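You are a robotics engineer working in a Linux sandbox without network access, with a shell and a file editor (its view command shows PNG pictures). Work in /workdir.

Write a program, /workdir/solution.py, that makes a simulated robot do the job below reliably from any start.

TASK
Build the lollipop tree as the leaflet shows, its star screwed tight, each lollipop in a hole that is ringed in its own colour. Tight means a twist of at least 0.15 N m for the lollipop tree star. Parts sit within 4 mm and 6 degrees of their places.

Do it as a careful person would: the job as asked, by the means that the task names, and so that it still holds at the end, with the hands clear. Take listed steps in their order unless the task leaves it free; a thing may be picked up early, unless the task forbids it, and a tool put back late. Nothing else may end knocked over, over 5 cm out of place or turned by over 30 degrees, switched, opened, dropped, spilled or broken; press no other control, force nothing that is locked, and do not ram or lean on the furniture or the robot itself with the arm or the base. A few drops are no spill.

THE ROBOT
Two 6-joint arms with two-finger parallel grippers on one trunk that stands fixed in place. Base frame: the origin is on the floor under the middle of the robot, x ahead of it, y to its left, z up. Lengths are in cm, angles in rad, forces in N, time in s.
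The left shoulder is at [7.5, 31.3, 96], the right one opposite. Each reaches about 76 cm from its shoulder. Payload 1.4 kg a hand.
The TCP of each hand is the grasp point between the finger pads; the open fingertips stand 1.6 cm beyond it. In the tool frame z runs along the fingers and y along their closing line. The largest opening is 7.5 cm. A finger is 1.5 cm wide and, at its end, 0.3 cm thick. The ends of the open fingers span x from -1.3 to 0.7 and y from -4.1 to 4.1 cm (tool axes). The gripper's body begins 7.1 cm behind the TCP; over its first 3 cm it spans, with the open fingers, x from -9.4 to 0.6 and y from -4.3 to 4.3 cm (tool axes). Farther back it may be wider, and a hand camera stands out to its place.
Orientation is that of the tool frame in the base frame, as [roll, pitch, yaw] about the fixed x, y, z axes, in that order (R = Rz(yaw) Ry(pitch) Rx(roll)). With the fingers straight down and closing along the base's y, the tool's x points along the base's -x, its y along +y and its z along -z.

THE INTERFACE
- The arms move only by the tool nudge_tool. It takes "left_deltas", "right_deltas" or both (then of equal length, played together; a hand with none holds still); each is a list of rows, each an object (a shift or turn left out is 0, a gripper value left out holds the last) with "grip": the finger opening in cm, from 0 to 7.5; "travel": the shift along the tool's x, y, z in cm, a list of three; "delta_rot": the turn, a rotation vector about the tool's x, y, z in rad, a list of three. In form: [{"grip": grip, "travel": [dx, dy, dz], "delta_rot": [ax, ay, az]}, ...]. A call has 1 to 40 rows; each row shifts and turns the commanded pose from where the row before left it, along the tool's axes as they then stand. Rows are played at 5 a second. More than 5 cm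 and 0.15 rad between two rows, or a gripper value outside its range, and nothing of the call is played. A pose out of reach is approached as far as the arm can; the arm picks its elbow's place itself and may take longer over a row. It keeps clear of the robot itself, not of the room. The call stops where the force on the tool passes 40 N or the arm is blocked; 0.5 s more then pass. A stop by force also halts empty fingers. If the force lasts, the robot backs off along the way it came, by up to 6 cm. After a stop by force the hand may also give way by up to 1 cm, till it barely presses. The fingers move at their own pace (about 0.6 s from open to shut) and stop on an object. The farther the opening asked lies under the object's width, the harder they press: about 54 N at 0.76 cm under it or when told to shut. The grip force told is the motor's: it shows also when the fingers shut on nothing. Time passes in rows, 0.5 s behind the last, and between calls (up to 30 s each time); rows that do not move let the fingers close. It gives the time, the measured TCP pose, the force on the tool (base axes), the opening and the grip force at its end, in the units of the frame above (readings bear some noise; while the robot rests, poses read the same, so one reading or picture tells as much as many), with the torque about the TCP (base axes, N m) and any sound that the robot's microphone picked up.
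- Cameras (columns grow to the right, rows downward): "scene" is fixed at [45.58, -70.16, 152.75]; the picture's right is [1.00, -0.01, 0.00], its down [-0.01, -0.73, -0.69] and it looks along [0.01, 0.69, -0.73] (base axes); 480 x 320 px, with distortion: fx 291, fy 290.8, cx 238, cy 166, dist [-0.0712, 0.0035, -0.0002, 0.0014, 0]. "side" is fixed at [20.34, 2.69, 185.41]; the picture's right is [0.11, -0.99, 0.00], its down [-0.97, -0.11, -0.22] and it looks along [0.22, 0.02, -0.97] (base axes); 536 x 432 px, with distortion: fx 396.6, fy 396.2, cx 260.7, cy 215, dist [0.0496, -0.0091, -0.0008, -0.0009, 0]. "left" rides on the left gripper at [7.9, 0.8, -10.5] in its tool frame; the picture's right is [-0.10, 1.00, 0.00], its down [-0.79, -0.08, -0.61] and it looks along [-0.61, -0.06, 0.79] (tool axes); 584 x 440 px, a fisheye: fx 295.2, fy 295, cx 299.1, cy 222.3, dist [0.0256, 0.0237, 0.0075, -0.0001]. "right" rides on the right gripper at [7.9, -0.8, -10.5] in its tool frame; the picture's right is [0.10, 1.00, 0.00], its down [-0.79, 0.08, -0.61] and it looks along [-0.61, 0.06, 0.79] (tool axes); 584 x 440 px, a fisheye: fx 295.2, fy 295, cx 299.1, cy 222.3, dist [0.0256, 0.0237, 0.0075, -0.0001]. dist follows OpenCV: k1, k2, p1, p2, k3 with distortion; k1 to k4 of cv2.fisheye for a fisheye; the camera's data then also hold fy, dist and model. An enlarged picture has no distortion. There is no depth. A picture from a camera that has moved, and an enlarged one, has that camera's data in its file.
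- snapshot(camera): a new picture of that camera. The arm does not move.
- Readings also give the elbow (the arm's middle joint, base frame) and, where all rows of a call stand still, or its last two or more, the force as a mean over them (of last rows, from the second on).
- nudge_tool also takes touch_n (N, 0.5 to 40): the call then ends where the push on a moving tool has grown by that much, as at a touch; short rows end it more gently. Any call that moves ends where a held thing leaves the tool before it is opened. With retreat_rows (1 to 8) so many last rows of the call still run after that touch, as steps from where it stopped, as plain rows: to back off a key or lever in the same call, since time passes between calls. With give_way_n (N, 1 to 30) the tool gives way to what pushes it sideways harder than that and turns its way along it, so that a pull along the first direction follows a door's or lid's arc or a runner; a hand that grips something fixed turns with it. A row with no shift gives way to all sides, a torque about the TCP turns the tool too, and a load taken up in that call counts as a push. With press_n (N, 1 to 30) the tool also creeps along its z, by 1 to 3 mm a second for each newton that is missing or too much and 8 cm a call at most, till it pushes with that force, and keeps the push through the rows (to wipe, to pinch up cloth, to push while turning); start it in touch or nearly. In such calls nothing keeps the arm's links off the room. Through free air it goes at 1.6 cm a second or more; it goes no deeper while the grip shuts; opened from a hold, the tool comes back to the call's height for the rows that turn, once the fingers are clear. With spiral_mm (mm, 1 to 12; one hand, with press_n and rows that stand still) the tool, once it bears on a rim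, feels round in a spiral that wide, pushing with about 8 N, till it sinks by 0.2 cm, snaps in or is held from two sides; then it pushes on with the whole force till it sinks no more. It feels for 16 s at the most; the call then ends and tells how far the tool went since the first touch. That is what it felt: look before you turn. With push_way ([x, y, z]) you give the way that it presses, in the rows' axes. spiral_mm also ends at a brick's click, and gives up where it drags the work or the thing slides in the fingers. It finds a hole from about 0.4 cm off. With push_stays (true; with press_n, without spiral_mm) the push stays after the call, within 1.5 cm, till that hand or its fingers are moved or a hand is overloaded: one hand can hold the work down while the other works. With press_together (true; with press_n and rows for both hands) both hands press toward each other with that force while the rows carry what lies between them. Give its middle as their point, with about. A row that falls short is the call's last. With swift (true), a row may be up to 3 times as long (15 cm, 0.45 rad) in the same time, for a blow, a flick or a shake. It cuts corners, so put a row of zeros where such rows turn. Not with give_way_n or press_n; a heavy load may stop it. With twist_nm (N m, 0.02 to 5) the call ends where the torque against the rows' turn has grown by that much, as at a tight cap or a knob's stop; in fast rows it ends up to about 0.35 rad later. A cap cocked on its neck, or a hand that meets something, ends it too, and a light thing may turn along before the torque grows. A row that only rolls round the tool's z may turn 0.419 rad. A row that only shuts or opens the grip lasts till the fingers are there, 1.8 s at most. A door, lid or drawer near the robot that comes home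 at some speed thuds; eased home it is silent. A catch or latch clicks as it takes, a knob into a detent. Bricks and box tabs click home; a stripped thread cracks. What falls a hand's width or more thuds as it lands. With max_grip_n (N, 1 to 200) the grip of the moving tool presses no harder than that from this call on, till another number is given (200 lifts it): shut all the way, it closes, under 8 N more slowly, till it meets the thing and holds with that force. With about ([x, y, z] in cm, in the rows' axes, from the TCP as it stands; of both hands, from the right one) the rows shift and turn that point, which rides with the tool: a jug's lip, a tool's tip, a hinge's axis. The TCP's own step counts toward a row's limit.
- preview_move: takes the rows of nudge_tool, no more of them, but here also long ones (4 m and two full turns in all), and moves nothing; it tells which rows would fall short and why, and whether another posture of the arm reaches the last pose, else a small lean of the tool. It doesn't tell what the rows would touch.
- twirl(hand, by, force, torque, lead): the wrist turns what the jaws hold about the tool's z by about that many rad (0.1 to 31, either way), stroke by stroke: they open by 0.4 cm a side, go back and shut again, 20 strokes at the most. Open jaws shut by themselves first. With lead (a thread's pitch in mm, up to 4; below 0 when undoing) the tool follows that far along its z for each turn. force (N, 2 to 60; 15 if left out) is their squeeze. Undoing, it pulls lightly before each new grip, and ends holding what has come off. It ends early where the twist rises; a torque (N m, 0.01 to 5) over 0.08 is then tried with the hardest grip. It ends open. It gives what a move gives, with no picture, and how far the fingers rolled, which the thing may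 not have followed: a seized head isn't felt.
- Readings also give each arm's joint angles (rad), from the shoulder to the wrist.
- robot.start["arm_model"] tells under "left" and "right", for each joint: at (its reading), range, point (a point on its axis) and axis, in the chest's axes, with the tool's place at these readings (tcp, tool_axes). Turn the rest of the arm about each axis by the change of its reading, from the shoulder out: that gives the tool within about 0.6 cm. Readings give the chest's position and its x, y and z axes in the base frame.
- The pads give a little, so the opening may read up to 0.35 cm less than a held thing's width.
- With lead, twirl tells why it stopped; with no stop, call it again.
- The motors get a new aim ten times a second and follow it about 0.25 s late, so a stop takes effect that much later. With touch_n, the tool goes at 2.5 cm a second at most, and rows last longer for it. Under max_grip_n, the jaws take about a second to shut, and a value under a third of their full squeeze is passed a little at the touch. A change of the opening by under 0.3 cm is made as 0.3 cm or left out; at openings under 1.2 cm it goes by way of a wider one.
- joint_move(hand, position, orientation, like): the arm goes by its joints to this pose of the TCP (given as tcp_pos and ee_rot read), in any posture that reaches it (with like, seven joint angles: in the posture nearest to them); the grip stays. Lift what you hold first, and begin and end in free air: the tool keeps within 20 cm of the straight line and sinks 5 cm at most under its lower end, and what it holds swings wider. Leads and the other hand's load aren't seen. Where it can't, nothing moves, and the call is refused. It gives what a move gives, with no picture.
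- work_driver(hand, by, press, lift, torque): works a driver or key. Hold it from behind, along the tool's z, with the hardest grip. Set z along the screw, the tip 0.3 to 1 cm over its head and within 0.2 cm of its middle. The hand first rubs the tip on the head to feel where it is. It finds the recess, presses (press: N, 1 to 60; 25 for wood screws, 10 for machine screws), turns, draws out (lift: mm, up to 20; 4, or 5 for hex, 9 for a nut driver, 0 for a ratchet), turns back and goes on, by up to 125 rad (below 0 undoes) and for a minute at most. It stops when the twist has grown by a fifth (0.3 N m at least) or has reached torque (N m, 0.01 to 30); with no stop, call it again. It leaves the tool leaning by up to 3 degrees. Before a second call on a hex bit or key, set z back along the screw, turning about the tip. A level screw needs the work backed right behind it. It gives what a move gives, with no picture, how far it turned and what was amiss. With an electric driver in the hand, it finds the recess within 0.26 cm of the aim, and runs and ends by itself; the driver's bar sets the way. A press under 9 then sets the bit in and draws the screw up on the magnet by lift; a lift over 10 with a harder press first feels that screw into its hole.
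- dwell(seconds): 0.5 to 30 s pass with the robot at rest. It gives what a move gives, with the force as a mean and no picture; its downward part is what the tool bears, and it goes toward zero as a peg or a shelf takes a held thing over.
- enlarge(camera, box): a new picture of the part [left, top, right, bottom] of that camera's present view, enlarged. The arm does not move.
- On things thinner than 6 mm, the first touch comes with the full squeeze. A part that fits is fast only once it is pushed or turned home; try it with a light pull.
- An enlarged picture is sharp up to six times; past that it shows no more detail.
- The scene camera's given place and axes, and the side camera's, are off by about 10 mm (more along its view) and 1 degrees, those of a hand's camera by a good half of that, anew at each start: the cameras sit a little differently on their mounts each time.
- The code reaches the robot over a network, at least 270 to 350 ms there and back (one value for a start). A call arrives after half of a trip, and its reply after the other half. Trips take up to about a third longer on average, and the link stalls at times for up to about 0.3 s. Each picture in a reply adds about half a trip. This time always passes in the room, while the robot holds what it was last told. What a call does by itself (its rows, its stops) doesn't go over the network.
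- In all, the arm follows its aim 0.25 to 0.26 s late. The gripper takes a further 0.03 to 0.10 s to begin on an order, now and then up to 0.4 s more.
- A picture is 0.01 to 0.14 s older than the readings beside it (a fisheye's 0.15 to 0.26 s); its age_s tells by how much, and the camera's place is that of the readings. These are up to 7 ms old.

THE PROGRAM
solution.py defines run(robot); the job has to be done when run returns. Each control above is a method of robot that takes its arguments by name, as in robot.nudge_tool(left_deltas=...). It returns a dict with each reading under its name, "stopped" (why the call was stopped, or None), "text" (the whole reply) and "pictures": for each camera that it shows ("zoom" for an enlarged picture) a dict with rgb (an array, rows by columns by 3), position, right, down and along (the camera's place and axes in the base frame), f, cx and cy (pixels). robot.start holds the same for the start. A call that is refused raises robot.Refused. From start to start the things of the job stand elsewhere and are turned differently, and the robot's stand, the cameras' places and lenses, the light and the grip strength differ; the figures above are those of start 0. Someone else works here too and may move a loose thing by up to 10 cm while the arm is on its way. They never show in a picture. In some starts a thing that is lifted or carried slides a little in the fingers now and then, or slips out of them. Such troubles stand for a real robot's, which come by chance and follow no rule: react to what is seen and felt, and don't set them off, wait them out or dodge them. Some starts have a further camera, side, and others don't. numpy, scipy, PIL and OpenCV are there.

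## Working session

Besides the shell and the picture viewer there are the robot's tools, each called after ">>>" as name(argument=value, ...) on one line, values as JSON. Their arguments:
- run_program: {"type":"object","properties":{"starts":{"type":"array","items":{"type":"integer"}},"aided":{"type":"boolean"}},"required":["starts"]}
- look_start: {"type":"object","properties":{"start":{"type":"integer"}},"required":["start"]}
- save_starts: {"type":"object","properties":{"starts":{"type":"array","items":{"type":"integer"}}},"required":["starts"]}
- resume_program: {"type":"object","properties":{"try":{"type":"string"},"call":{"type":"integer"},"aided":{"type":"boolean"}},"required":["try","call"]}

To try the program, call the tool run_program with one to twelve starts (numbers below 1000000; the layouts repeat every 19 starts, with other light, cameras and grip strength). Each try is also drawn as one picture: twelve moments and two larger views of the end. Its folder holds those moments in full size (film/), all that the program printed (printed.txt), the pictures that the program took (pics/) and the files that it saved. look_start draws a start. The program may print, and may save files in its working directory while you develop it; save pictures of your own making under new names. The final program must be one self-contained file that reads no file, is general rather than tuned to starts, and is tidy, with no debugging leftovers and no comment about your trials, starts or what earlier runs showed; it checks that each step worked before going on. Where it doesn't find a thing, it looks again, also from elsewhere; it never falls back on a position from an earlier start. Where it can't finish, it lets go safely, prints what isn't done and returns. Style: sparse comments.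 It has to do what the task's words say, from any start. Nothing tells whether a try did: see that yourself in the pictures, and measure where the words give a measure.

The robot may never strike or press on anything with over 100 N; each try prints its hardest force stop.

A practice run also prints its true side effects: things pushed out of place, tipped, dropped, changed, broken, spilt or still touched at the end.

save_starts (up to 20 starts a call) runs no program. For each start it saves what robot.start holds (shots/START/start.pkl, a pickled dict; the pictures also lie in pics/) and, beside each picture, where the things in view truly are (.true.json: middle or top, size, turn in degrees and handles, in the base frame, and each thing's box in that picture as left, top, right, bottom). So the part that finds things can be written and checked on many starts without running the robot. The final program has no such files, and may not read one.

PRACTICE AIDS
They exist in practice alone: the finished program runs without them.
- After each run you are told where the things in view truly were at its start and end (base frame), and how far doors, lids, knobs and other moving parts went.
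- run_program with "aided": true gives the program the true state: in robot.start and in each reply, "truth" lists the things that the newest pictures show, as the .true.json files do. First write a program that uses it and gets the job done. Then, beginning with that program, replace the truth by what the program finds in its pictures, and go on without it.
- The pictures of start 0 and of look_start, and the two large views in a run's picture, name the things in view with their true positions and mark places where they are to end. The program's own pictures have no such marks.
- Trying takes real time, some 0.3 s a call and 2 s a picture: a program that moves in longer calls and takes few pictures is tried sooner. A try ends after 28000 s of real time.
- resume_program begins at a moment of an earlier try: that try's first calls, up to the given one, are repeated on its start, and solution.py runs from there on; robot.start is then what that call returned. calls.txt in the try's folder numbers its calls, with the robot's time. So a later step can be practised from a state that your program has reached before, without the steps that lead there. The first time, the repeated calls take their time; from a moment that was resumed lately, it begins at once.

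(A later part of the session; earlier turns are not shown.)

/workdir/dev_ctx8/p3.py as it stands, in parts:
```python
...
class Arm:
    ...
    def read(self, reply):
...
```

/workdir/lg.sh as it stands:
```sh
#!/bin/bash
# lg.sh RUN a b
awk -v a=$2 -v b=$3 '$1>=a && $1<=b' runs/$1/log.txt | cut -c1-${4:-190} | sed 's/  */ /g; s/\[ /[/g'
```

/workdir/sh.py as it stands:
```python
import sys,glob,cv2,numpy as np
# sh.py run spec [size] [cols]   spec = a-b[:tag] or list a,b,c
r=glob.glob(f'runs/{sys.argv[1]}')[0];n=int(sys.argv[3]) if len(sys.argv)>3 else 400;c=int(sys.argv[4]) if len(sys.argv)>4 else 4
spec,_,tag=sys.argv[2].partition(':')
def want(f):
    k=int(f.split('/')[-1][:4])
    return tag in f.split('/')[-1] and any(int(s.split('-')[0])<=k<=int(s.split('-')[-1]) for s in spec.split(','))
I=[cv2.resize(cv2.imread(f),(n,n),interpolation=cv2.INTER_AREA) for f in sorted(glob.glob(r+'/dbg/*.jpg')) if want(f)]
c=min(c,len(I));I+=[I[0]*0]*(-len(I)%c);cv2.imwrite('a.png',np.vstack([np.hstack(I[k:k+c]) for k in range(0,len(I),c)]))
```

```bash
cd /workdir && cat dev/p4.py; sed -n '/^def fit(/,$p' dev/p2b.py
```

```text
# ---------------------------------------------------------------- obstacles and paths

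FAR = 3.0


class Solid:
    """A box or an upright cylinder with half sizes, grown by pad."""

    def __init__(self, T, half, pad=0.0, cylinder=False):
        self.T, self.half, self.pad, self.cylinder = T, np.array(half, float), pad, cylinder

    def moved(self, T):
        return Solid(T @ self.T, self.half, self.pad, self.cylinder)

    def distance(self, points):
        local = np.abs((points - at(self.T)) @ self.T[:3, :3])
        out = np.stack([norm(local[..., :2]), local[..., 2]], -1) - self.half[1:] if self.cylinder else local - self.half
        return norm(np.maximum(out, 0)) + np.minimum(out.max(-1), 0) - self.pad


def block(low, high):
    return Solid(pose(np.add(low, high) / 2), np.subtract(high, low) / 2)


def drum(radius, z0, z1):
    return Solid(pose((z0 + z1) / 2 * Z), (radius, radius, (z1 - z0) / 2), cylinder=True)


def post(z0, z1):
    return block((-SQUARE / 2, -SQUARE / 2, z0), (SQUARE / 2, SQUARE / 2, z1))


SOLIDS = {
    'lollipop': [Solid(pose(), (0, 0, 0), BALL), drum(STICK, -TIP, 0)],
    'trunk': [drum(1.5, 0, BODY), post(-PEG, SHAFT), drum(0.3, SHAFT, ROD)],
    'tier': [drum(6, 0, DISC), drum(1.65, 0, HUB)],
    'bead': [drum(1.4, 0, BEAD)],
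    'star': [drum(1.4, 0, 1.5), drum(0.9, 1.5, 2.75), drum(1.3, -0.56, 0.56).moved(pose(3.26 * Z) @ turn(X, PI / 2))]
            + [block((-0.2, -0.56, 0), (0.2, 0.56, 2.2)).moved(pose(3.26 * Z) @ turn(Y, k * 2 * PI / 5)) for k in range(5)],
}
FILLING = {
    'lollipop': np.vstack([[0, 0, 0, BALL], beads((0, 0, -1.6), (0, 0, 0.25 - TIP), 0.35, 0.25, 11)]),
    'trunk': np.vstack([beads((0, 0, 1.2), (0, 0, BODY - 1.2), 1.6, 1.6, 6), beads((0, 0, -0.8), (0, 0, SHAFT - 0.8), 0.85, 0.85, 11),
                        beads((0, 0, SHAFT), (0, 0, ROD - 0.3), 0.35, 0.35, 6)]),
    'tier': np.vstack([np.c_[np.r_[circle(24, 5.1, 0.93), circle(12, 3.3, 0.93)], np.full(36, 1.0)], [0, 0, 1.5, 1.65]]),
    'bead': np.c_[tube(0.7, 0.7, BEAD - 0.7, 6), np.full(12, 0.75)],
    'star': np.vstack([np.c_[circle(6, 0.7, 0.75), np.full(6, 0.75)], [[0, 0, 3.26, 1.1]],
                       [[1.7 * np.sin(a), 0, 3.26 + 1.7 * np.cos(a), 0.65] for a in np.arange(5) * 2 * PI / 5]]),
}


def solids_of(thing, T=None):
    return [s.moved(thing.T if T is None else T) for s in SOLIDS[thing.kind]]


def gaps(balls, solids, others=None):
    """For each sphere, the gap to the nearest solid or other sphere, up to FAR."""
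    flat = np.nan_to_num(balls.reshape(-1, 4))
    gap = np.full(len(flat), FAR)
    low, high = (flat[:, :3] - flat[:, 3:] - FAR).T.copy(), (flat[:, :3] + flat[:, 3:] + FAR).T.copy()
    lowest, highest = low.min(1, initial=np.inf), high.max(1, initial=-np.inf)

    def near(a, b):
        if (a > highest).any() or (b < lowest).any():
            return []
        k = np.flatnonzero((low[2] < b[2]) & (low[1] < b[1]) & (high[1] > a[1]))
        return k[(low[0, k] < b[0]) & (high[0, k] > a[0]) & (high[2, k] > a[2])]

    for solid in solids:
        extent = np.abs(solid.T[:3, :3]) @ solid.half + solid.pad
        k = near(at(solid.T) - extent, at(solid.T) + extent)
        if len(k):
            gap[k] = np.minimum(gap[k], solid.distance(flat[k, :3]) - flat[k, 3])
    for group in [] if others is None else np.array_split(others, len(others) // 12 + 1):
        k = near((group[:, :3] - group[:, 3:]).min(0), (group[:, :3] + group[:, 3:]).max(0))
        if len(k):
            gap[k] = np.minimum(gap[k], (cdist(flat[k, :3], group[:, :3]) - group[:, 3]).min(1) - flat[k, 3])
    return gap.reshape(balls.shape[:-1])


class Room:
    """The two arms among the things and fixtures that are known."""

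    def __init__(self, robot):
        self.arms = [Arm(robot, 'left'), Arm(robot, 'right')]
        self.random = np.random.default_rng(0)
        level = self.arms[0].shoulder[2]
        self.stand = [block((-30, -44, level - 16), (17.7, 44, level - 6)), block((-12, -7, level - 6), (6, 7, level + 90))]
        self.fixtures, self.things = [], []

    def other(self, arm):
        return self.arms[arm is self.arms[0]]

    def solids(self, skip=()):
        return self.stand + self.fixtures + [s for t in self.things if not t.holder and t not in skip for s in solids_of(t)]

    def carried(self, arm):
        return spheres(inv(arm.hold), FILLING[arm.load.kind]) if arm.load else None

    def margins(self, arm, q, width=None, skip=(), load='as held', alone=False):
        """The smallest gap around the arm at joint angles q, and the room left in that posture."""
        body, spare = arm.body(q, width, self.carried(arm) if isinstance(load, str) else load)
        other = self.other(arm)
        others = None if alone else other.body(other.q, load=None if other.load in skip else self.carried(other))[0]
        return np.c_[gaps(body, self.solids(skip), others).min(-1), np.minimum(spare, 20 * leeway(q))]

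    def clearance(self, arm, q, *details, **options):
        """The smallest gap around the arm at joint angles q; negative where they can't be taken."""
        q = np.asarray(q)
        gap = np.full(q.shape[:-1], -9.0)
        valid = leeway(q) > 0
        around, spare = self.margins(arm, q[valid].reshape(-1, 6), *details, **options).T
        gap[valid] = np.where(spare > 0, around, -9)
        return gap

    def route(self, arm, goal, width=None, direct=True, margin=1.5):
        """Joint angles that lead to the goal with room to spare, or None."""
        width = arm.width if arm.load else max(arm.width, width or 0)
        ends = np.array([arm.q, goal])
        tight = self.margins(arm, ends, width) - 0.15
        marks = lambda q: carry(arm.fk(q), [[0, 0, 1], [9, 0, -11], [-9, 0, -7]])
        if tight[1, 0] < -0.6:
            return None

        def free(a, b):
            a, b = np.broadcast_arrays(np.atleast_2d(a), np.atleast_2d(b))
            good = np.ones(len(a), bool)
            count = int(np.abs(b - a).max() / 0.035) + 3
            for offset in range(3):
                if good.any():
                    q = (a[good] + (b - a)[good] * np.linspace(0, 1, count)[offset::3, None, None]).reshape(-1, 6)
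                    away = norm(marks(q)[:, None] - marks(ends)).max(-1)
                    needed = np.minimum((tight + away[..., None] * [0.15, 0.05]).min(1), [margin, 0])
                    good[good] = (self.margins(arm, q, width) > needed).all(1).reshape(-1, good.sum()).all(0)
            return good

        if direct and free(*ends)[0]:
            return [goal]
        length = lambda a, b: np.abs(b - a).max(-1) + 0.3 * norm(b - a)
        trees = [[(0.0, [q])] for q in ends]
        for scatter in (0.2, 0.4, 0.8, 0.3, 0.6, 1.0):
            via = ends[0] + self.random.random((150, 1)) * (goal - ends[0]) + self.random.normal(0, scatter, (150, 6)) * [0.6, 0.6, 0.6, 1, 1, 1.5]
            raised = [arm.ik(pose([dx, 0, dz]) @ arm.fk(q)) for q in ends for dx in (0, -6) for dz in (4, 9, 15)]
            via = np.vstack([via, *raised, arm.rest]) if direct and scatter == 0.2 else via
            via = via[(self.clearance(arm, via, width) > margin) & (leeway(via) > 0.03)]
            via = via[np.argsort(length(ends[0], via) + length(via, goal))][:50]
            for batch in np.array_split(via, len(via) // 10 + 1) if len(via) else []:
                grown = []
                for tree in trees:
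                    tips, far = np.array([path[-1] for _, path in tree]), np.array([far for far, _ in tree])
                    onward = length(tips[:, None], batch)
                    nearest = np.argmin(onward + 0.6 * far[:, None], 0)
                    grown.append({k: (far[n] + onward[n, k], tree[n][1] + [batch[k]])
                                  for k, (n, good) in enumerate(zip(nearest, free(tips[nearest], batch))) if good})
                    tree += grown[-1].values()
                for k in sorted(set(grown[0]) & set(grown[1]), key=lambda k: grown[0][k][0] + grown[1][k][0]):
                    return grown[0][k][1][1:] + grown[1][k][1][-2::-1]
        return None

    def go(self, arm, goal, width=None):
        if not self.reach(arm, goal, width):
            raise Trouble(f'the {arm.name} arm finds no way')

    def reach(self, arm, goal, width=None, polite=True):
        """Takes the arm to joint angles, if need be after the other arm has withdrawn; False if it doesn't get there."""
        direct = True
        for attempt in range(4 * (leeway(goal) > 0)):
            path = self.route(arm, goal, width, direct)
            if path is None and attempt == 0 and polite:
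                self.park(self.other(arm))
                continue
            if path is None:
                LOG('   no route', arm.name, arm.q, goal, self.clearance(arm, [arm.q, goal]))  #D
                break
            ease = path[-1] + ([arm.q, *path][-2] - path[-1]) * min(0.5, 0.05 / (np.abs([arm.q, *path][-2] - path[-1]).max() + 1e-6))
            if arm.play([*path[:-1], ease, path[-1]], [1.0] * len(path) + [0.35], width, preview=True):
                off = norm(at(arm.T) - at(arm.fk(arm.aim)))
                LOG('   go', arm.name, len(path), at(arm.T), 'off', off) if off > 0.7 else 0  #D
                arm.aim = arm.aim + (arm.motors - arm.aim) * (1 if off > 1.2 else 0.2)
                if off < 2.5:
                    return True
            direct = False
        return False

    def park(self, arm):
        if np.abs(arm.q - arm.rest).max() > 0.1:
            self.reach(arm, arm.rest, polite=False)

    def lookouts(self, arm, targets, near, far, count=1500, width=7.5):
        """Joint angles from which the arm's camera looks down at one of the targets."""
        rays = unit(np.c_[self.random.uniform(-0.7, 1.3, count), self.random.uniform(-1.2, 1.2, count), -np.ones(count)])
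        eyes = np.atleast_2d(targets)[np.arange(count) % len(np.atleast_2d(targets))] - rays * self.random.uniform(near, far, (count, 1))
        q = arm.ik(frame(eyes, rays) @ turn(Z, self.random.uniform(-PI, PI, count)) @ turn(X, -0.33) @ inv(arm.eye))
        q = q[leeway(q) > 0.06]
        return q[self.clearance(arm, q, width) > 1.6]

    def look(self, arm, points=None, margin=2.2):
        """A picture, enlarged around the points if there are any."""
        view = arm.snapshot() if points is None else arm.zoom(points, margin)
        other = self.other(arm)
        view.others = other.body(other.q)[0]
        return view
def fit(views, pieces, T, spread, reaches=(0.7, 0.6, 0.45, 0.35, 0.25, 0.15, 0.1), pivot=np.eye(4)):
    """The pose near T whose outline suits the views, and the share of the outline that lies on edges.

    spread is the doubt about T along and about the axes of the pivot, a frame fixed in the shape."""
    start, back = T @ pivot, inv(pivot)
    x = np.zeros(6 + 2 * len(views))
    sway = np.r_[spread, np.full(2 * len(views), 0.04)]
    for reach in reaches:
        sets = [edges(view, pieces, T, reach) for view in views]
        sure = np.concatenate([s[3] for s in sets])
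        if not len(sure):
            return T, 0.0

        def miss(x):
            M = start @ twist(x) @ back
            return np.concatenate([((v.project(carry(M, p)) - px) * n).sum(1) + unit(n) @ x[6 + 2 * k:8 + 2 * k]
                                   for k, (v, (p, n, px, _)) in enumerate(zip(views, sets))])

        r = miss(x)
        J = np.stack([(miss(x + d) - r) / 1e-4 for d in np.eye(len(x)) * 1e-4], 1)
        step = np.zeros(len(x))
        for width in (reach, reach / 2, reach / 3, reach / 4):
            weight = sure / (1 + ((r + J @ step) / width) ** 2) ** 2 / (0.05 + reach / 3) ** 2
            step = -np.linalg.solve(J.T * weight @ J + np.diag(sway ** -2), J.T * weight @ r + x / sway ** 2)
        x += step
        T = start @ twist(x) @ back
    return T, float(np.sum((sure > 0.25) & (np.abs(r + J @ step) < 0.08)) / (len(sure) + 5))


def stick_evidence(view, colour, ball, ways, fine):
    """For each direction from the ball, how much the view speaks for a stick that runs and, if fine, ends there."""
    eye = at(view.T)
    across = unit(np.cross(ways, ball - eye))[:, None]
    length = norm(np.cross(ways, unit(ball + 5 * ways - eye)))

    def look(along, offsets):
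        points = ball + ways[:, None] * along[..., None]
        px = view.project(points)
        rays = unit(points - eye)
        beside = norm(np.cross(ball - eye, rays)) > BALL + 0.2
        px = px[:, :, None] + (view.project(points + STICK * across) - px)[:, :, None] * np.array(offsets)[:, None]
        seen = view.sample(unhidden(view), px).min(-1) * (beside | (norm(points - eye) < norm(ball - eye) - 1.5))
        return view.sample(view.smooth, px, 1.0), view.sample(view.tone, px, -9.0), seen, beside

    def contrast(a, b):
        return np.tanh((norm(a - b) / (norm(a + b) / 2 + 60) / 0.07) ** 2)

    rgb, tone, seen, _ = look(np.linspace(NECK + 0.4, TIP - 0.25, 14), [-1.4, -0.7, 0, 0.7, 1.4])
    white = np.exp(-(norm(tone[..., 1:4, :2]).mean(-1) / 0.33) ** 4) * np.clip(tone[..., 1:4, 2].mean(-1) * 3 + 4, 0, 1)
    left, right = contrast(rgb[..., 0, :], rgb[..., 1, :]), contrast(rgb[..., 3, :], rgb[..., 4, :])
    sides = white * (0.25 * (left + right) + 0.5 * np.sqrt(left * right))
    score = 9 * np.sqrt(length) * (seen * (sides - 0.3)).mean(1)
    _, tone, seen, beside = look(np.array([NECK - 0.15]), [-1.2, 0, 1.2])
    score += (seen * beside)[:, 0] * (3 * np.exp(-(unlike(tone, colour, 1.0) / 3.5) ** 4).mean((1, 2)) - 2)
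    if fine:
        bulge = 0.85 * STICK * np.sqrt(1 - length ** 2)
        along = TIP + (bulge[:, None] + np.arange(0.05, -3, -0.1)) / np.maximum(length, 0.2)[:, None]
        rgb, _, seen, _ = look(along, [-0.3, 0.3])
        change = contrast(rgb[:, 1:], rgb[:, :-1]).mean(-1) * seen[:, 1:] * seen[:, :-1] * (along[:, 1:] > NECK + 0.6)
        score += 1.5 * change[:, 0] - 2 * change[:, 2:].max(1) + np.minimum(norm(rgb[:, 0] - rgb[:, 1]).mean(-1) / 300, 0.3) * seen[:, 0]
    return score


def aim_stick(views, pieces, T, sway):
    """The direction of a lollipop's stick that suits the views, and the evidence for it; sway is the doubt about it in T."""
    expected, everyone = -axis(T), range(len(views))

    def centres(way, reaches):
        return [at(fit([view], pieces, frame(ball, -way, axis(T, 0)), BALL_SPREAD, reaches)[0]) for view, ball in zip(views, balls)]

    def best(lead, way, azimuths, slopes, judges=everyone, fine=True):
        E = frame(0 * Z, balls[lead] - at(views[lead].T), way)
        azimuth, slope = grid(azimuths, angle(axis(E), way) + slopes)
        ways = np.c_[np.sin(slope) * np.cos(azimuth), np.sin(slope) * np.sin(azimuth), np.cos(slope)] @ E[:3, :3].T
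        scores = np.array([stick_evidence(views[k], pieces[0][0], balls[k], ways, fine) for k in judges])
        total = scores.sum(0) - np.log1p((angle(ways, expected) / sway) ** 2)
        return total.max(), scores[:, total.argmax()].max(), ways[total.argmax()]

    balls, options, near = [at(T)] * len(views), [], np.arange(-0.03, 0.031, 0.005)
    if len(views) > 1:
        balls = centres(expected, (0.5, 0.3, 0.15, 0.1))
    for lead in everyone:
        evidence, way = 0.0, expected
        for wide in 0.45, PI:
            if evidence < 3:
                _, evidence, way = best(lead, way, np.arange(-wide, wide, 0.012), np.arange(-wide, wide, 0.09 + wide / 30), [lead], False)
        options.append((*best(lead, way, near, np.arange(-0.35, 0.35, 0.005)), lead))
    _, _, way, lead = max(options, key=lambda option: option[0])
    for azimuths, slopes in (near, np.arange(-0.2, 0.2, 0.004)), (0.6 * near, np.arange(-0.05, 0.05, 0.002)):
        balls = centres(way, (0.15, 0.1, 0.08))
        _, evidence, way = best(lead, way, azimuths, slopes)
    return way, evidence


def locate(views, thing, guesses, spread, pivot, sway=0, more=()):
    """The pose near one of the guesses that suits the views best, and how well the last view shows it; more views help with a stick."""
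    T, quality = max((fit(views, thing.pieces, T, spread, pivot=pivot) for T in guesses), key=lambda result: result[1])
    if len(views) > 1:
        quality = fit(views[-1:], thing.pieces, T, [0.05] * 3 + [1e-3] * 3, (0.1,))[1]
    if thing.kind == 'lollipop' and sway and quality > 0.2:
        way, evidence = aim_stick([*more, *views], thing.pieces, T, sway)
        swing = angle(way, -axis(T))
        sure = evidence > (5 if swing > 0.3 else 2 if thing.holder and thing.holder.grasp.zone == 'stick' else 3)
        if sure or evidence > 1.5 and swing < 0.1:
            T = fit(views, thing.pieces, frame(at(T), -way, axis(T, 0)), BALL_SPREAD, (0.15, 0.1, 0.08))[0]
        LOG('      evidence', evidence, np.degrees(swing))  #D
        quality = quality if sure else min(quality, 0.4)
    return T, quality
```

```bash
cd /workdir && awk '$1>=805' runs/054_start2/log.txt | grep -E "TROUBLE|FILLED|OPEN| pick |hand over|set aside|setting|stop |found|width" | cut -c1-170 | head -120
```

```text
808 OPEN red [8.8 0.  0. ] 1344.4
808 pick green lollipop 2.36 right ball [ 53.92 -34.95  82.7 ] axis in tool [-0.13 -0.64 -0.75] 4.22 1344.4
817    width 2.48 2.62 54.2
819 setting 0.23 0.64 least 0.61
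833 FILLED green [-2.72  8.37  0.  ] 1382.1
833 pick blue lollipop 2.8 left ball [62.7  20.01 82.52] axis in tool [-0.26  0.64 -0.72] 4.22 1382.1
846    width 2.48 2.62 53.8
848 setting 0.37 0.83 least 0.58
864 FILLED blue [-2.72 -8.37  0.  ] 1431.4
864 pick orange lollipop 7.33 right stick [ 54.12 -46.27  76.54] axis in tool [ 0.87  0.   -0.5 ] 1.98 1431.4
876    width 0.24 0.38 54.1
879 setting 1000.02 1000.0 least 0.65
879 hand over orange lollipop to left ball axis in tool [-0.13 -0.64 -0.75] [ 48.95 -24.9   87.9 ] 1454.5
895    width 2.45 2.62 53.9
901 setting 0.35 0.64 least 0.65
923 FILLED orange [-7.12  5.17  0.  ] 1528.4
923 pick purple lollipop 2.09 left ball [55.82 26.54 82.63] axis in tool [-0.15  0.5  -0.85] 4.22 1528.4
936    width 2.52 2.62 54.2
938 setting 0.22 0.36 least 0.66
955 FILLED purple [-7.12 -5.17  0.  ] 1580.1
955 pick red lollipop 5.02 right ball [ 40.47 -11.    76.54] axis in tool [-0.56 -0.5  -0.66] 4.22 1580.1
968    width 2.55 2.62 54.1
970 setting 0.3 2.06 least 0.71
990 FILLED red [-8.8  0.   0. ] 1641.1
990 pick red lollipop 33.57 left stick [47.68 16.75 76.25] axis in tool [-1.  0.  0.] 1.18 1641.1
995 pick red lollipop 27.13 left stick [47.84 16.6  76.49] axis in tool [-1.  0.  0.] 1.98 1649.4
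1005    width 0.24 0.38 54.8
1007 setting 1000.02 1000.0 least 17.34
1007 hand over red lollipop to right ball axis in tool [-0.13  0.64 -0.75] [45.26 16.64 88.45] 1663.5
1011 TROUBLE hand-over missed
1011 setting 1000.02 1000.0 least 17.34
1011 hand over red lollipop to right ball axis in tool [-0.13  0.64 -0.75] [42.91 12.8  98.53] 1669.4
1018 TROUBLE Lost('the red lollipop got lost') 
1020 set aside red lollipop [39.17 -2.35 76.63] [-0.19 -0.97  0.14] 1.05
1037    found red lollipop [44.22 -4.37 83.26] [0. 0. 1.]
1037    found red lollipop [42.14 -2.46 76.55] [-0.04 -0.99  0.16]
1037 pick red lollipop 28.52 left stick [42.14 -2.46 76.55] axis in tool [0.97 0.   0.26] 1.98 1710.2
1047    width 0.0 0.38 41.1
1049 pick red lollipop 30.23 left stick [42.24 -2.36 76.25] axis in tool [ 1.  0. -0.] 1.98 1728.8
1053 TROUBLE Lost('the red lollipop got lost') 
1065    found red lollipop [44.28 -4.34 83.09] [0. 0. 1.]
1065    found red lollipop [39.83 -1.9  76.29] [-0.3  -0.95  0.11]
1065 pick red lollipop 28.38 left stick [39.83 -1.9  76.29] axis in tool [ 1.  0. -0.] 1.98 1747.3
1074    width 0.0 0.38 41.6
1076 pick red lollipop 28.64 left stick [39.84 -1.95 76.42] axis in tool [-1.  0.  0.] 1.98 1764.4
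1080 TROUBLE Lost('the red lollipop got lost') 
1092    found red lollipop [44.19 -4.41 83.19] [0. 0. 1.]
1092    found red lollipop [41.26 -2.35 76.52] [-0.11 -0.98  0.14]
1092 pick red lollipop 32.47 left stick [41.26 -2.35 76.52] axis in tool [-0.87  0.    0.5 ] 1.18 1786.3
1101    width 0.24 0.38 54.3
1103 setting 1000.02 1000.0 least 17.34
1103 hand over red lollipop to right ball axis in tool [-0.13  0.64 -0.75] [ 47.06   8.63 100.48] 1800.8
1117    width 2.48 2.62 53.3
1123 setting 11.04 0.64 least 17.34
1135 TROUBLE Shifted('the tree is not where it was') 
1151 setting 11.55 0.64 least 17.31
1163 TROUBLE Lost('the red lollipop got lost') 
1163 set aside red lollipop [ 39.16 -24.07  76.63] [-0.85  0.5   0.14] 6.67
1180    found red lollipop [ 39.21 -24.22  76.62] [-0.83  0.54  0.15]
1180    found red lollipop [44.26 -4.16 83.15] [0. 0. 1.]
1180 pick red lollipop 25.76 right ball [ 39.21 -24.22  76.62] axis in tool [-0.38  0.64 -0.66] 3.42 1928.0
1189    width 2.48 2.62 54.0
1191 setting 13.84 1.4 least 17.31
1203 TROUBLE Lost('the red lollipop got lost') 
1203 set aside red lollipop [ 38.68 -29.82  76.63] [-0.68  0.72  0.14] 2.46
1208 OPEN red [8.8 0.  0. ] 1975.2
1208 pick purple lollipop 14.19 right stick [ 63.31 -44.41  76.43] axis in tool [ 0.87  0.   -0.5 ] 1.18 1975.2
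1218    width 0.24 0.38 53.7
1221 setting 1000.02 1000.0 least 1.49
1221 hand over purple lollipop to left ball axis in tool [-0.26 -0.64 -0.72] [ 42.13 -17.59  86.85] 1995.4
1235    width 2.48 2.62 54.0
1241 setting 0.61 0.83 least 1.49
1260 FILLED purple [7.12 5.17 0.  ] 2061.2
1260 pick orange lollipop 30.65 left stick [58.02 14.91 76.46] axis in tool [ 1.  0. -0.] 1.18 2061.2
1273    width 0.0 0.38 41.9
1275 pick orange lollipop 30.87 left stick [58.14 14.76 76.36] axis in tool [ 1.  0. -0.] 1.18 2084.3
1278 pick orange lollipop 34.1 left stick [58.21 14.98 76.43] axis in tool [ 1.  0. -0.] 1.18 2086.3
1291    width 0.0 0.38 38.8
1293 pick orange lollipop 38.02 left stick [58.18 15.01 76.42] axis in tool [-1.  0.  0.] 1.18 2105.7
1296 TROUBLE Trouble('the orange lollipop was missed') 
1296 pick orange lollipop 30.27 left stick [58.15 14.74 76.62] axis in tool [-1.  0.  0.] 1.18 2112.8
1307    width 0.0 0.38 39.6
1309 pick orange lollipop 31.3 left stick [58.16 14.71 76.62] axis in tool [-1.  0.  0.] 1.18 2131.1
1313 pick orange lollipop 22.28 left stick [58.87 15.   76.54] axis in tool [-1.  0.  0.] 1.18 2133.4
1325    width 0.0 0.38 40.0
1327 pick orange lollipop 24.87 left stick [58.86 14.99 76.47] axis in tool [-0.87  0.    0.5 ] 1.18 2152.3
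1330 TROUBLE Trouble('the orange lollipop was missed') 
1330 pick orange lollipop 34.61 left stick [58.45 14.89 76.52] axis in tool [ 0.97  0.   -0.26] 1.18 2155.7
1341    width 0.0 0.38 39.0
1343 pick orange lollipop 45.94 left stick [58.14 14.88 76.48] axis in tool [ 1.  0. -0.] 1.18 2179.3
1347 pick orange lollipop 13.01 left stick [59.45 15.1  76.82] axis in tool [ 0.97  0.   -0.26] 1.18 2182.1
1360    width 0.21 0.38 53.8
1362 setting 1000.02 1000.0 least 0.98
1362 hand over orange lollipop to right ball axis in tool [-0.13  0.64 -0.75] [43.03 16.78 82.47] 2200.8
1368 TROUBLE hand-over missed
1368 setting 1000.02 1000.0 least 0.98
1368 hand over orange lollipop to right ball axis in tool [-0.13  0.64 -0.75] [47.16 18.17 84.96] 2211.5
1381    width 2.48 2.62 54.2
1387 setting 0.44 0.64 least 0.98
1402 FILLED orange [ 7.12 -5.17  0.  ] 2266.7
1402 pick blue lollipop 19.35 left stick [66.56 27.67 76.38] axis in tool [ 0.97  0.   -0.26] 1.98 2266.7
1417    width 0.24 0.38 53.6
1420 setting 1000.02 1000.0 least 0.94
1420 set aside blue lollipop [48.47 23.94 79.69] [ 0.09 -0.81  0.58] 15.12
1425 TROUBLE Lost('the blue lollipop got lost') 
```

```bash
cd /workdir && export OMP_NUM_THREADS=1 OPENBLAS_NUM_THREADS=1; ./lg.sh 054_start2 1260 1295 200; ./lg.sh 054_start2 1037 1053 200; python sh.py 054_start2 1262-1293,1040-1053 400 4; ls runs/054_start2 | head -30
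```

```text
1260 tree [0.07 0. 0.23] [0.02 0.18 -0.24] q 0.49
1260 ball [0.64 0.72 5.8 ] from [0.18 -0.19 5.83] q 0.75
1260 LEAN purple lollipop [0.64 0.72 5.8 ] truth ([60.8, 2.2, 80.0], 8, -83.0) 2061.2
1260 FILLED purple [7.12 5.17 0. ] 2061.2
1260 pick orange lollipop 30.65 left stick [58.02 14.91 76.46] axis in tool [1. 0. -0.] 1.18 2061.2
1262 go left 1 [56.33 18.15 82.63] off 0.84
1263 evidence 8.38 2.0
1263 spot orange lollipop [0.12 -0.12 -0.05] [1.98 0.26 0.01] q 0.87
1265 evidence 8.36 0.24
1265 spot orange lollipop [0. -0.03 -0.05] [0.23 0.03 -0. ] q 0.84
1272 take left stick off [0.09 -0.2 -1.29] [0.02 0.5 0.58]
1273 width 0.0 0.38 41.9
1275 pick orange lollipop 30.87 left stick [58.14 14.76 76.36] axis in tool [1. 0. -0.] 1.18 2084.3
1278 evidence 7.66 8.91
1278 spot orange lollipop [0.08 0.22 0.07] [-8.86 -1. 0.12] q 0.89
1278 pick orange lollipop 34.1 left stick [58.21 14.98 76.43] axis in tool [1. 0. -0.] 1.18 2086.3
1281 evidence 7.97 0.12
1281 spot orange lollipop [-0.03 0.06 0.01] [0.08 -0. -0.09] q 0.89
1283 evidence 7.69 0.4
1283 spot orange lollipop [-0.01 -0.03 -0.03] [0.02 0.05 0.4 ] q 0.78
1290 take left stick off [-0.1 -0.05 -1.46] [-0.29 -0. 0.29]
1291 width 0.0 0.38 38.8
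1293 pick orange lollipop 38.02 left stick [58.18 15.01 76.42] axis in tool [-1. 0. 0.] 1.18 2105.7
1037 found red lollipop [44.22 -4.37 83.26] [0. 0. 1.]
1037 found red lollipop [42.14 -2.46 76.55] [-0.04 -0.99 0.16]
1037 pick red lollipop 28.52 left stick [42.14 -2.46 76.55] axis in tool [0.97 0. 0.26] 1.98 1710.2
1040 evidence 8.72 3.5
1040 spot red lollipop [0.09 0.14 -0.21] [3.48 -0.08 0.36] q 0.87
1042 evidence 8.73 1.27
1042 spot red lollipop [0.01 -0.03 -0.09] [1.26 -0.06 -0.13] q 0.91
1046 take left stick off [0.09 -0.07 -0.06] [0. 0.54 -0.05]
1047 width 0.0 0.38 41.1
1049 pick red lollipop 30.23 left stick [42.24 -2.36 76.25] axis in tool [1. 0. -0.] 1.98 1728.8
1053 spot red lollipop [0.99 -0.66 0.07] [-0. -0. -0.] q 0.07
1053 TROUBLE Lost('the red lollipop got lost') 
at1208.pkl
at1260.pkl
at1402.pkl
at143.pkl
at173.pkl
at202.pkl
at248.pkl
at808.pkl
at833.pkl
at864.pkl
at923.pkl
at955.pkl
at990.pkl
calls.txt
dbg
film
film.png
log.txt
pics
printed.txt
solution.py
survey.pkl
```

View /workdir/a.png

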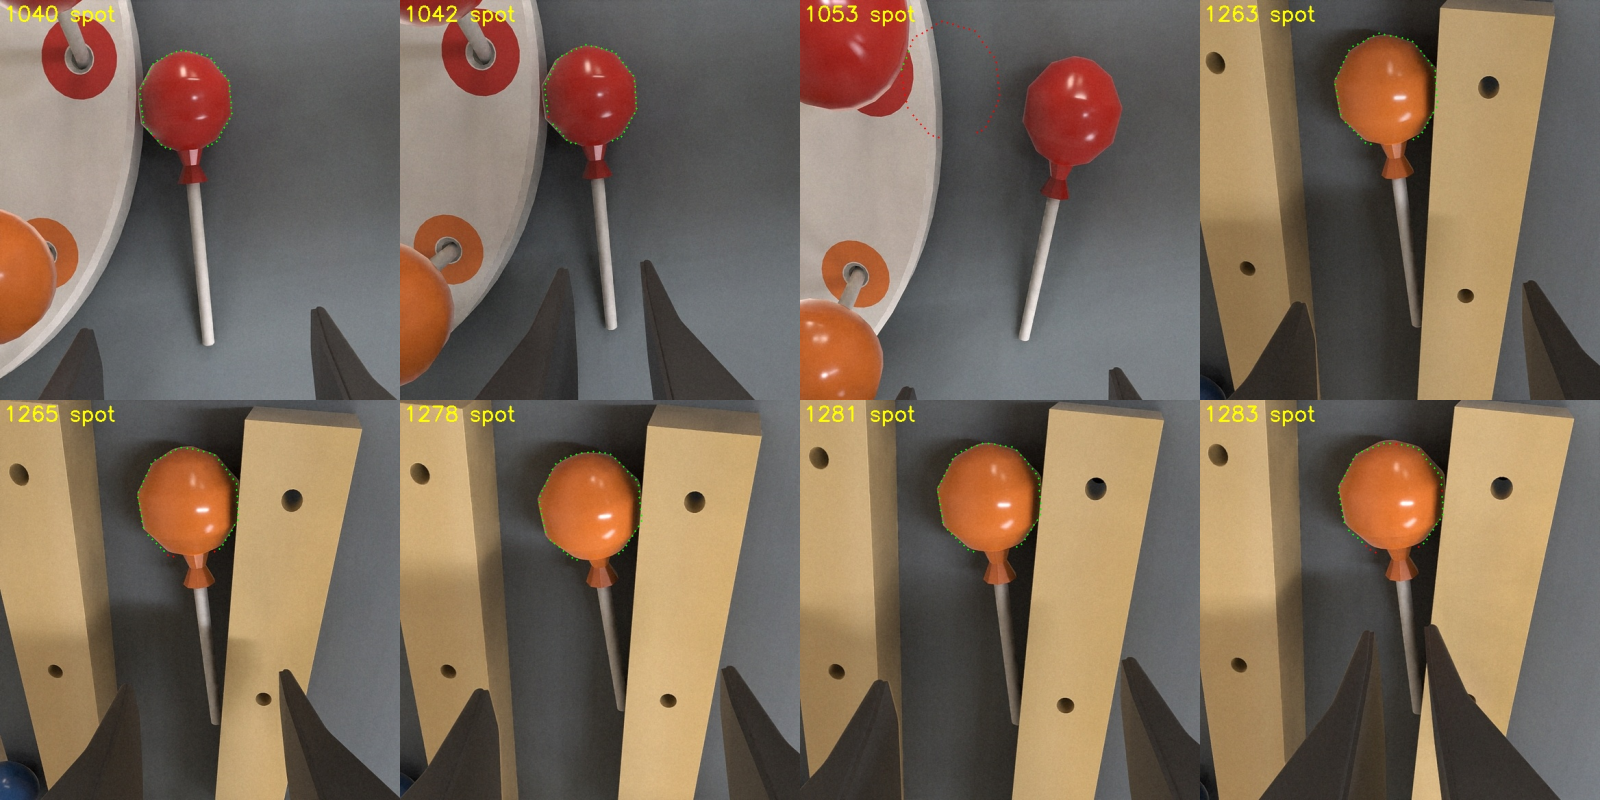

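```bash
cd /workdir && cat > stp.py <<'E'
import glob,re,sys
rows=[]
for f in sorted(sum([glob.glob(f'runs/{r}_start*/log.txt') for r in sys.argv[1:]],[])):
    L=open(f).read().split('\n'); cur=None
    for i,l in enumerate(L):
        m=re.match(r'(\d+) pick (\w+) (lollipop )?([\d.]+) (\w+) (\w+) \[(.*?)\] axis in tool \[(.*?)\] ([\d.]+)',l)
        if m: cur=m
        elif ' hand over ' in l: cur=None
        elif cur and ' take ' in l:
            w=float(L[i+1].split()[2]) if 'width' in L[i+1] else -1
            slip=any('left the tool' in x for x in L[i+1:i+6])
            z=float(cur.group(7).split()[2])
            if cur.group(6)=='stick': print(f[5:-8],cur.group(1),cur.group(2),'cost',cur.group(4),'z',z,'ax',cur.group(8),'open',cur.group(9),re.sub(r'\s+',' ',l.split('off')[1])[:22],'w',w,'SLIP' if slip else '', 'MISS' if w<0.1 else '')
            else: rows.append((cur.group(6),w,slip,float(cur.group(4))))
            cur=None
import collections
print(collections.Counter((z,round(w,0),s) for z,w,s,c in rows))
E
python stp.py 049 054; sed -n '/^def hand(/,/^def /p' dev/p1.py dev/p3.py; grep -n "fixtures" dev/p5.py
```

```text
049_start1 471 red cost 9.77 z 76.62 ax  1.  0. -0. open 1.98  [-0.08 -0.05 -0.1 ] [ w 0.25  
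049_start1 537 purple cost 7.51 z 76.43 ax  1.  0. -0. open 1.98  [ 0.08 -0.04 -0.01] [ w 0.25  
049_start1 859 orange cost 8.33 z 76.58 ax  1.  0. -0. open 1.18  [-0. 0.01 0.06] [-0.2 w 0.27  
049_start1 929 purple cost 7.01 z 76.56 ax  1.  0. -0. open 1.98  [ 0.03 0.07 -0.13] [- w 0.25  
049_start1 1183 red cost 5.78 z 76.69 ax  1.  0. -0. open 1.98  [-0.06 0.06 0.05] [-0 w 0.27  
049_start1 1268 pink cost 7.54 z 76.52 ax  1.  0. -0. open 1.98  [ 0.07 -0.02 -0.1 ] [ w 0.23  
049_start1 1355 pink cost 14.65 z 75.53 ax -0.87  0.    0.5  open 1.18  [ 0.04 -0.04 0.06] [- w 0.25  
049_start9 447 red cost 11.68 z 75.84 ax 0.97 0.   0.26 open 1.98  [-0.05 -0.03 0.08] [0 w 0.27  
049_start9 586 green cost 9.58 z 76.87 ax -1.  0.  0. open 1.98  [ 0.07 0.05 -0.04] [  w 0.25  
049_start9 754 blue cost 7.54 z 76.75 ax  1.  0. -0. open 1.98  [-0.08 -0.01 -0.04] [ w 0.25  
049_start9 859 red cost 10.64 z 76.87 ax -0.87  0.    0.5  open 1.18  [ 0.11 -0.13 0.23] [  w 0.27  
049_start9 1066 pink cost 6.41 z 76.84 ax  1.  0. -0. open 1.98  [-0.03 0.07 -0.13] [- w 0.0  MISS
049_start9 1077 pink cost 7.4 z 76.9 ax -1.  0.  0. open 1.98  [-0.03 -0.04 -0.07] [ w 0.0  MISS
049_start9 1136 pink cost 14.31 z 75.86 ax  1.  0. -0. open 1.18  [-0.06 -0.06 -0.03] [ w 0.25  
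054_start11 488 red cost 9.55 z 76.3 ax -1.  0.  0. open 1.98  [0.07 0.11 0.07] [-0. w 0.25  
054_start11 726 green cost 6.33 z 76.57 ax  1.  0. -0. open 1.98  [ 0.01 0.02 -0.06] [- w 0.29  
054_start11 776 orange cost 16.57 z 76.77 ax  0.97  0.   -0.26 open 1.18  [-0.03 -0.02 -0.06] [ w 0.22  
054_start11 853 red cost 7.74 z 75.37 ax -1.  0.  0. open 1.98  [-0.01 -0. -0.17] [-0 w 0.25  
054_start11 904 blue cost 28.44 z 76.37 ax  1.  0. -0. open 1.18  [-0.07 0.35 -0.02] [- w 0.25  
054_start16 495 red cost 7.9 z 76.22 ax  1.  0. -0. open 1.98  [-0.01 -0.05 0.15] [  w 0.28  
054_start16 718 green cost 6.61 z 76.41 ax  1.  0. -0. open 1.98  [-0. 0.03 -0.17] [-0. w 0.25  
054_start16 785 green cost 7.17 z 76.28 ax -1.  0.  0. open 1.98  [-0.08 -0.02 0.11] [  w 0.26  
054_start16 826 green cost 10.92 z 76.35 ax  1.  0. -0. open 1.98  [ 0.01 0.03 -0.05] [  w 0.25  
054_start16 876 blue cost 8.43 z 75.42 ax  1.  0. -0. open 1.98  [ 0.07 0.06 -0.06] [- w 0.24  
054_start16 985 red cost 7.28 z 75.34 ax  1.  0. -0. open 1.98  [ 0.06 -0.01 -0.05] [ w 0.24  
054_start16 1121 pink cost 6.59 z 76.3 ax -1.  0.  0. open 1.98  [0.11 0.07 0.15] [-0. w 0.26  
054_start2 478 red cost 23.07 z 76.37 ax  1.  0. -0. open 1.98  [0.03 0.13 0.13] [0.7 w 0.24  
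054_start2 545 red cost 24.39 z 76.33 ax -1.  0.  0. open 1.98  [-0.07 -0.17 0.17] [  w 0.24 SLIP 
054_start2 864 orange cost 7.33 z 76.54 ax  0.87  0.   -0.5  open 1.98  [-0.02 -0.09 -0.03] [ w 0.24  
054_start2 995 red cost 27.13 z 76.49 ax -1.  0.  0. open 1.98  [-0.02 -0.05 0.06] [- w 0.24  
054_start2 1037 red cost 28.52 z 76.55 ax 0.97 0.   0.26 open 1.98  [ 0.09 -0.07 -0.06] [ w 0.0  MISS
054_start2 1065 red cost 28.38 z 76.29 ax  1.  0. -0. open 1.98  [-0.02 0.01 -0.05] [  w 0.0  MISS
054_start2 1092 red cost 32.47 z 76.52 ax -0.87  0.    0.5  open 1.18  [ 0.01 0.01 -0.04] [- w 0.24  
054_start2 1208 purple cost 14.19 z 76.43 ax  0.87  0.   -0.5  open 1.18  [-0.06 0.02 0.02] [-0 w 0.24  
054_start2 1260 orange cost 30.65 z 76.46 ax  1.  0. -0. open 1.18  [ 0.09 -0.2 -1.29] [0 w 0.0  MISS
054_start2 1278 orange cost 34.1 z 76.43 ax  1.  0. -0. open 1.18  [-0.1 -0.05 -1.46] [- w 0.0  MISS
054_start2 1296 orange cost 30.27 z 76.62 ax -1.  0.  0. open 1.18  [-0.19 0.08 -1.13] [- w 0.0  MISS
054_start2 1313 orange cost 22.28 z 76.54 ax -1.  0.  0. open 1.18  [-0.04 -0.03 -1.54] [ w 0.0  MISS
054_start2 1330 orange cost 34.61 z 76.52 ax  0.97  0.   -0.26 open 1.18  [ 0.21 0.03 -2.1 ] [- w 0.0  MISS
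054_start2 1347 orange cost 13.01 z 76.82 ax  0.97  0.   -0.26 open 1.18  [-0.14 -0.09 0.04] [  w 0.21  
054_start2 1402 blue cost 19.35 z 76.38 ax  0.97  0.   -0.26 open 1.98  [ 0.07 -0.02 0.02] [0 w 0.24  
054_start6 461 red cost 7.52 z 76.68 ax -0.97  0.    0.26 open 1.98  [ 0.09 -0.01 0.12] [- w 0.28  
054_start6 689 green cost 6.9 z 76.76 ax  0.97  0.   -0.26 open 1.98  [-0.09 -0.07 -0.02] [ w 0.28  
054_start6 736 blue cost 7.86 z 76.62 ax 0.97 0.   0.26 open 1.98  [-0.04 -0.09 -0.04] [ w 0.2  
054_start6 789 orange cost 6.29 z 76.56 ax -0.97  0.    0.26 open 1.98  [-0.08 0.06 0.08] [ 0 w 0.28  
054_start6 842 purple cost 7.33 z 76.68 ax -1.  0.  0. open 1.98  [-0.02 -0.14 0.04] [- w 0.3  
054_start6 894 red cost 8.08 z 76.74 ax -0.97  0.    0.26 open 1.98  [-0.02 0.03 -0.05] [- w 0.3  
054_start6 1040 pink cost 5.72 z 76.69 ax  1.  0. -0. open 1.98  [-0.03 0. -0.1 ] [ 0. w 0.28  
054_start6 1084 pink cost 5.46 z 76.62 ax  1.  0. -0. open 1.98  [ 0. 0.01 -0.02] [-0. w 0.28  
Counter({('ball', 3.0, False): 65, ('ball', 2.0, False): 26, ('hub', 3.0, False): 12, ('side', 3.0, False): 8, ('shaft', 1.0, False): 6, ('plate', 1.0, False): 3, ('body', 3.0, False): 2, ('hub', 2.0, False): 1})
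def hand(width):
    """Spheres that fill the gripper at an opening."""
    finger = FINGER + [0, width / 2, 0, 0]
    return np.vstack([finger, finger * [1, -1, 1, 1], PALM])


def links(q):
49:    """Finds the base, the fixtures around it and the loose parts."""
58:        self.fixtures = [block((18, -90, 0), (120, 90, level - 3.5))]
77:        self.fixtures = [block((18, -90, 0), (120, 90, z + height)), block((x + 13, -90, 0), (120, 90, 170))]
113:        self.fixtures = [s.moved(self.mat) for s in solids]
124:            self.fixtures.append(block([*-half, -RACK_HEIGHT], [*half, 0]).moved(T))
```

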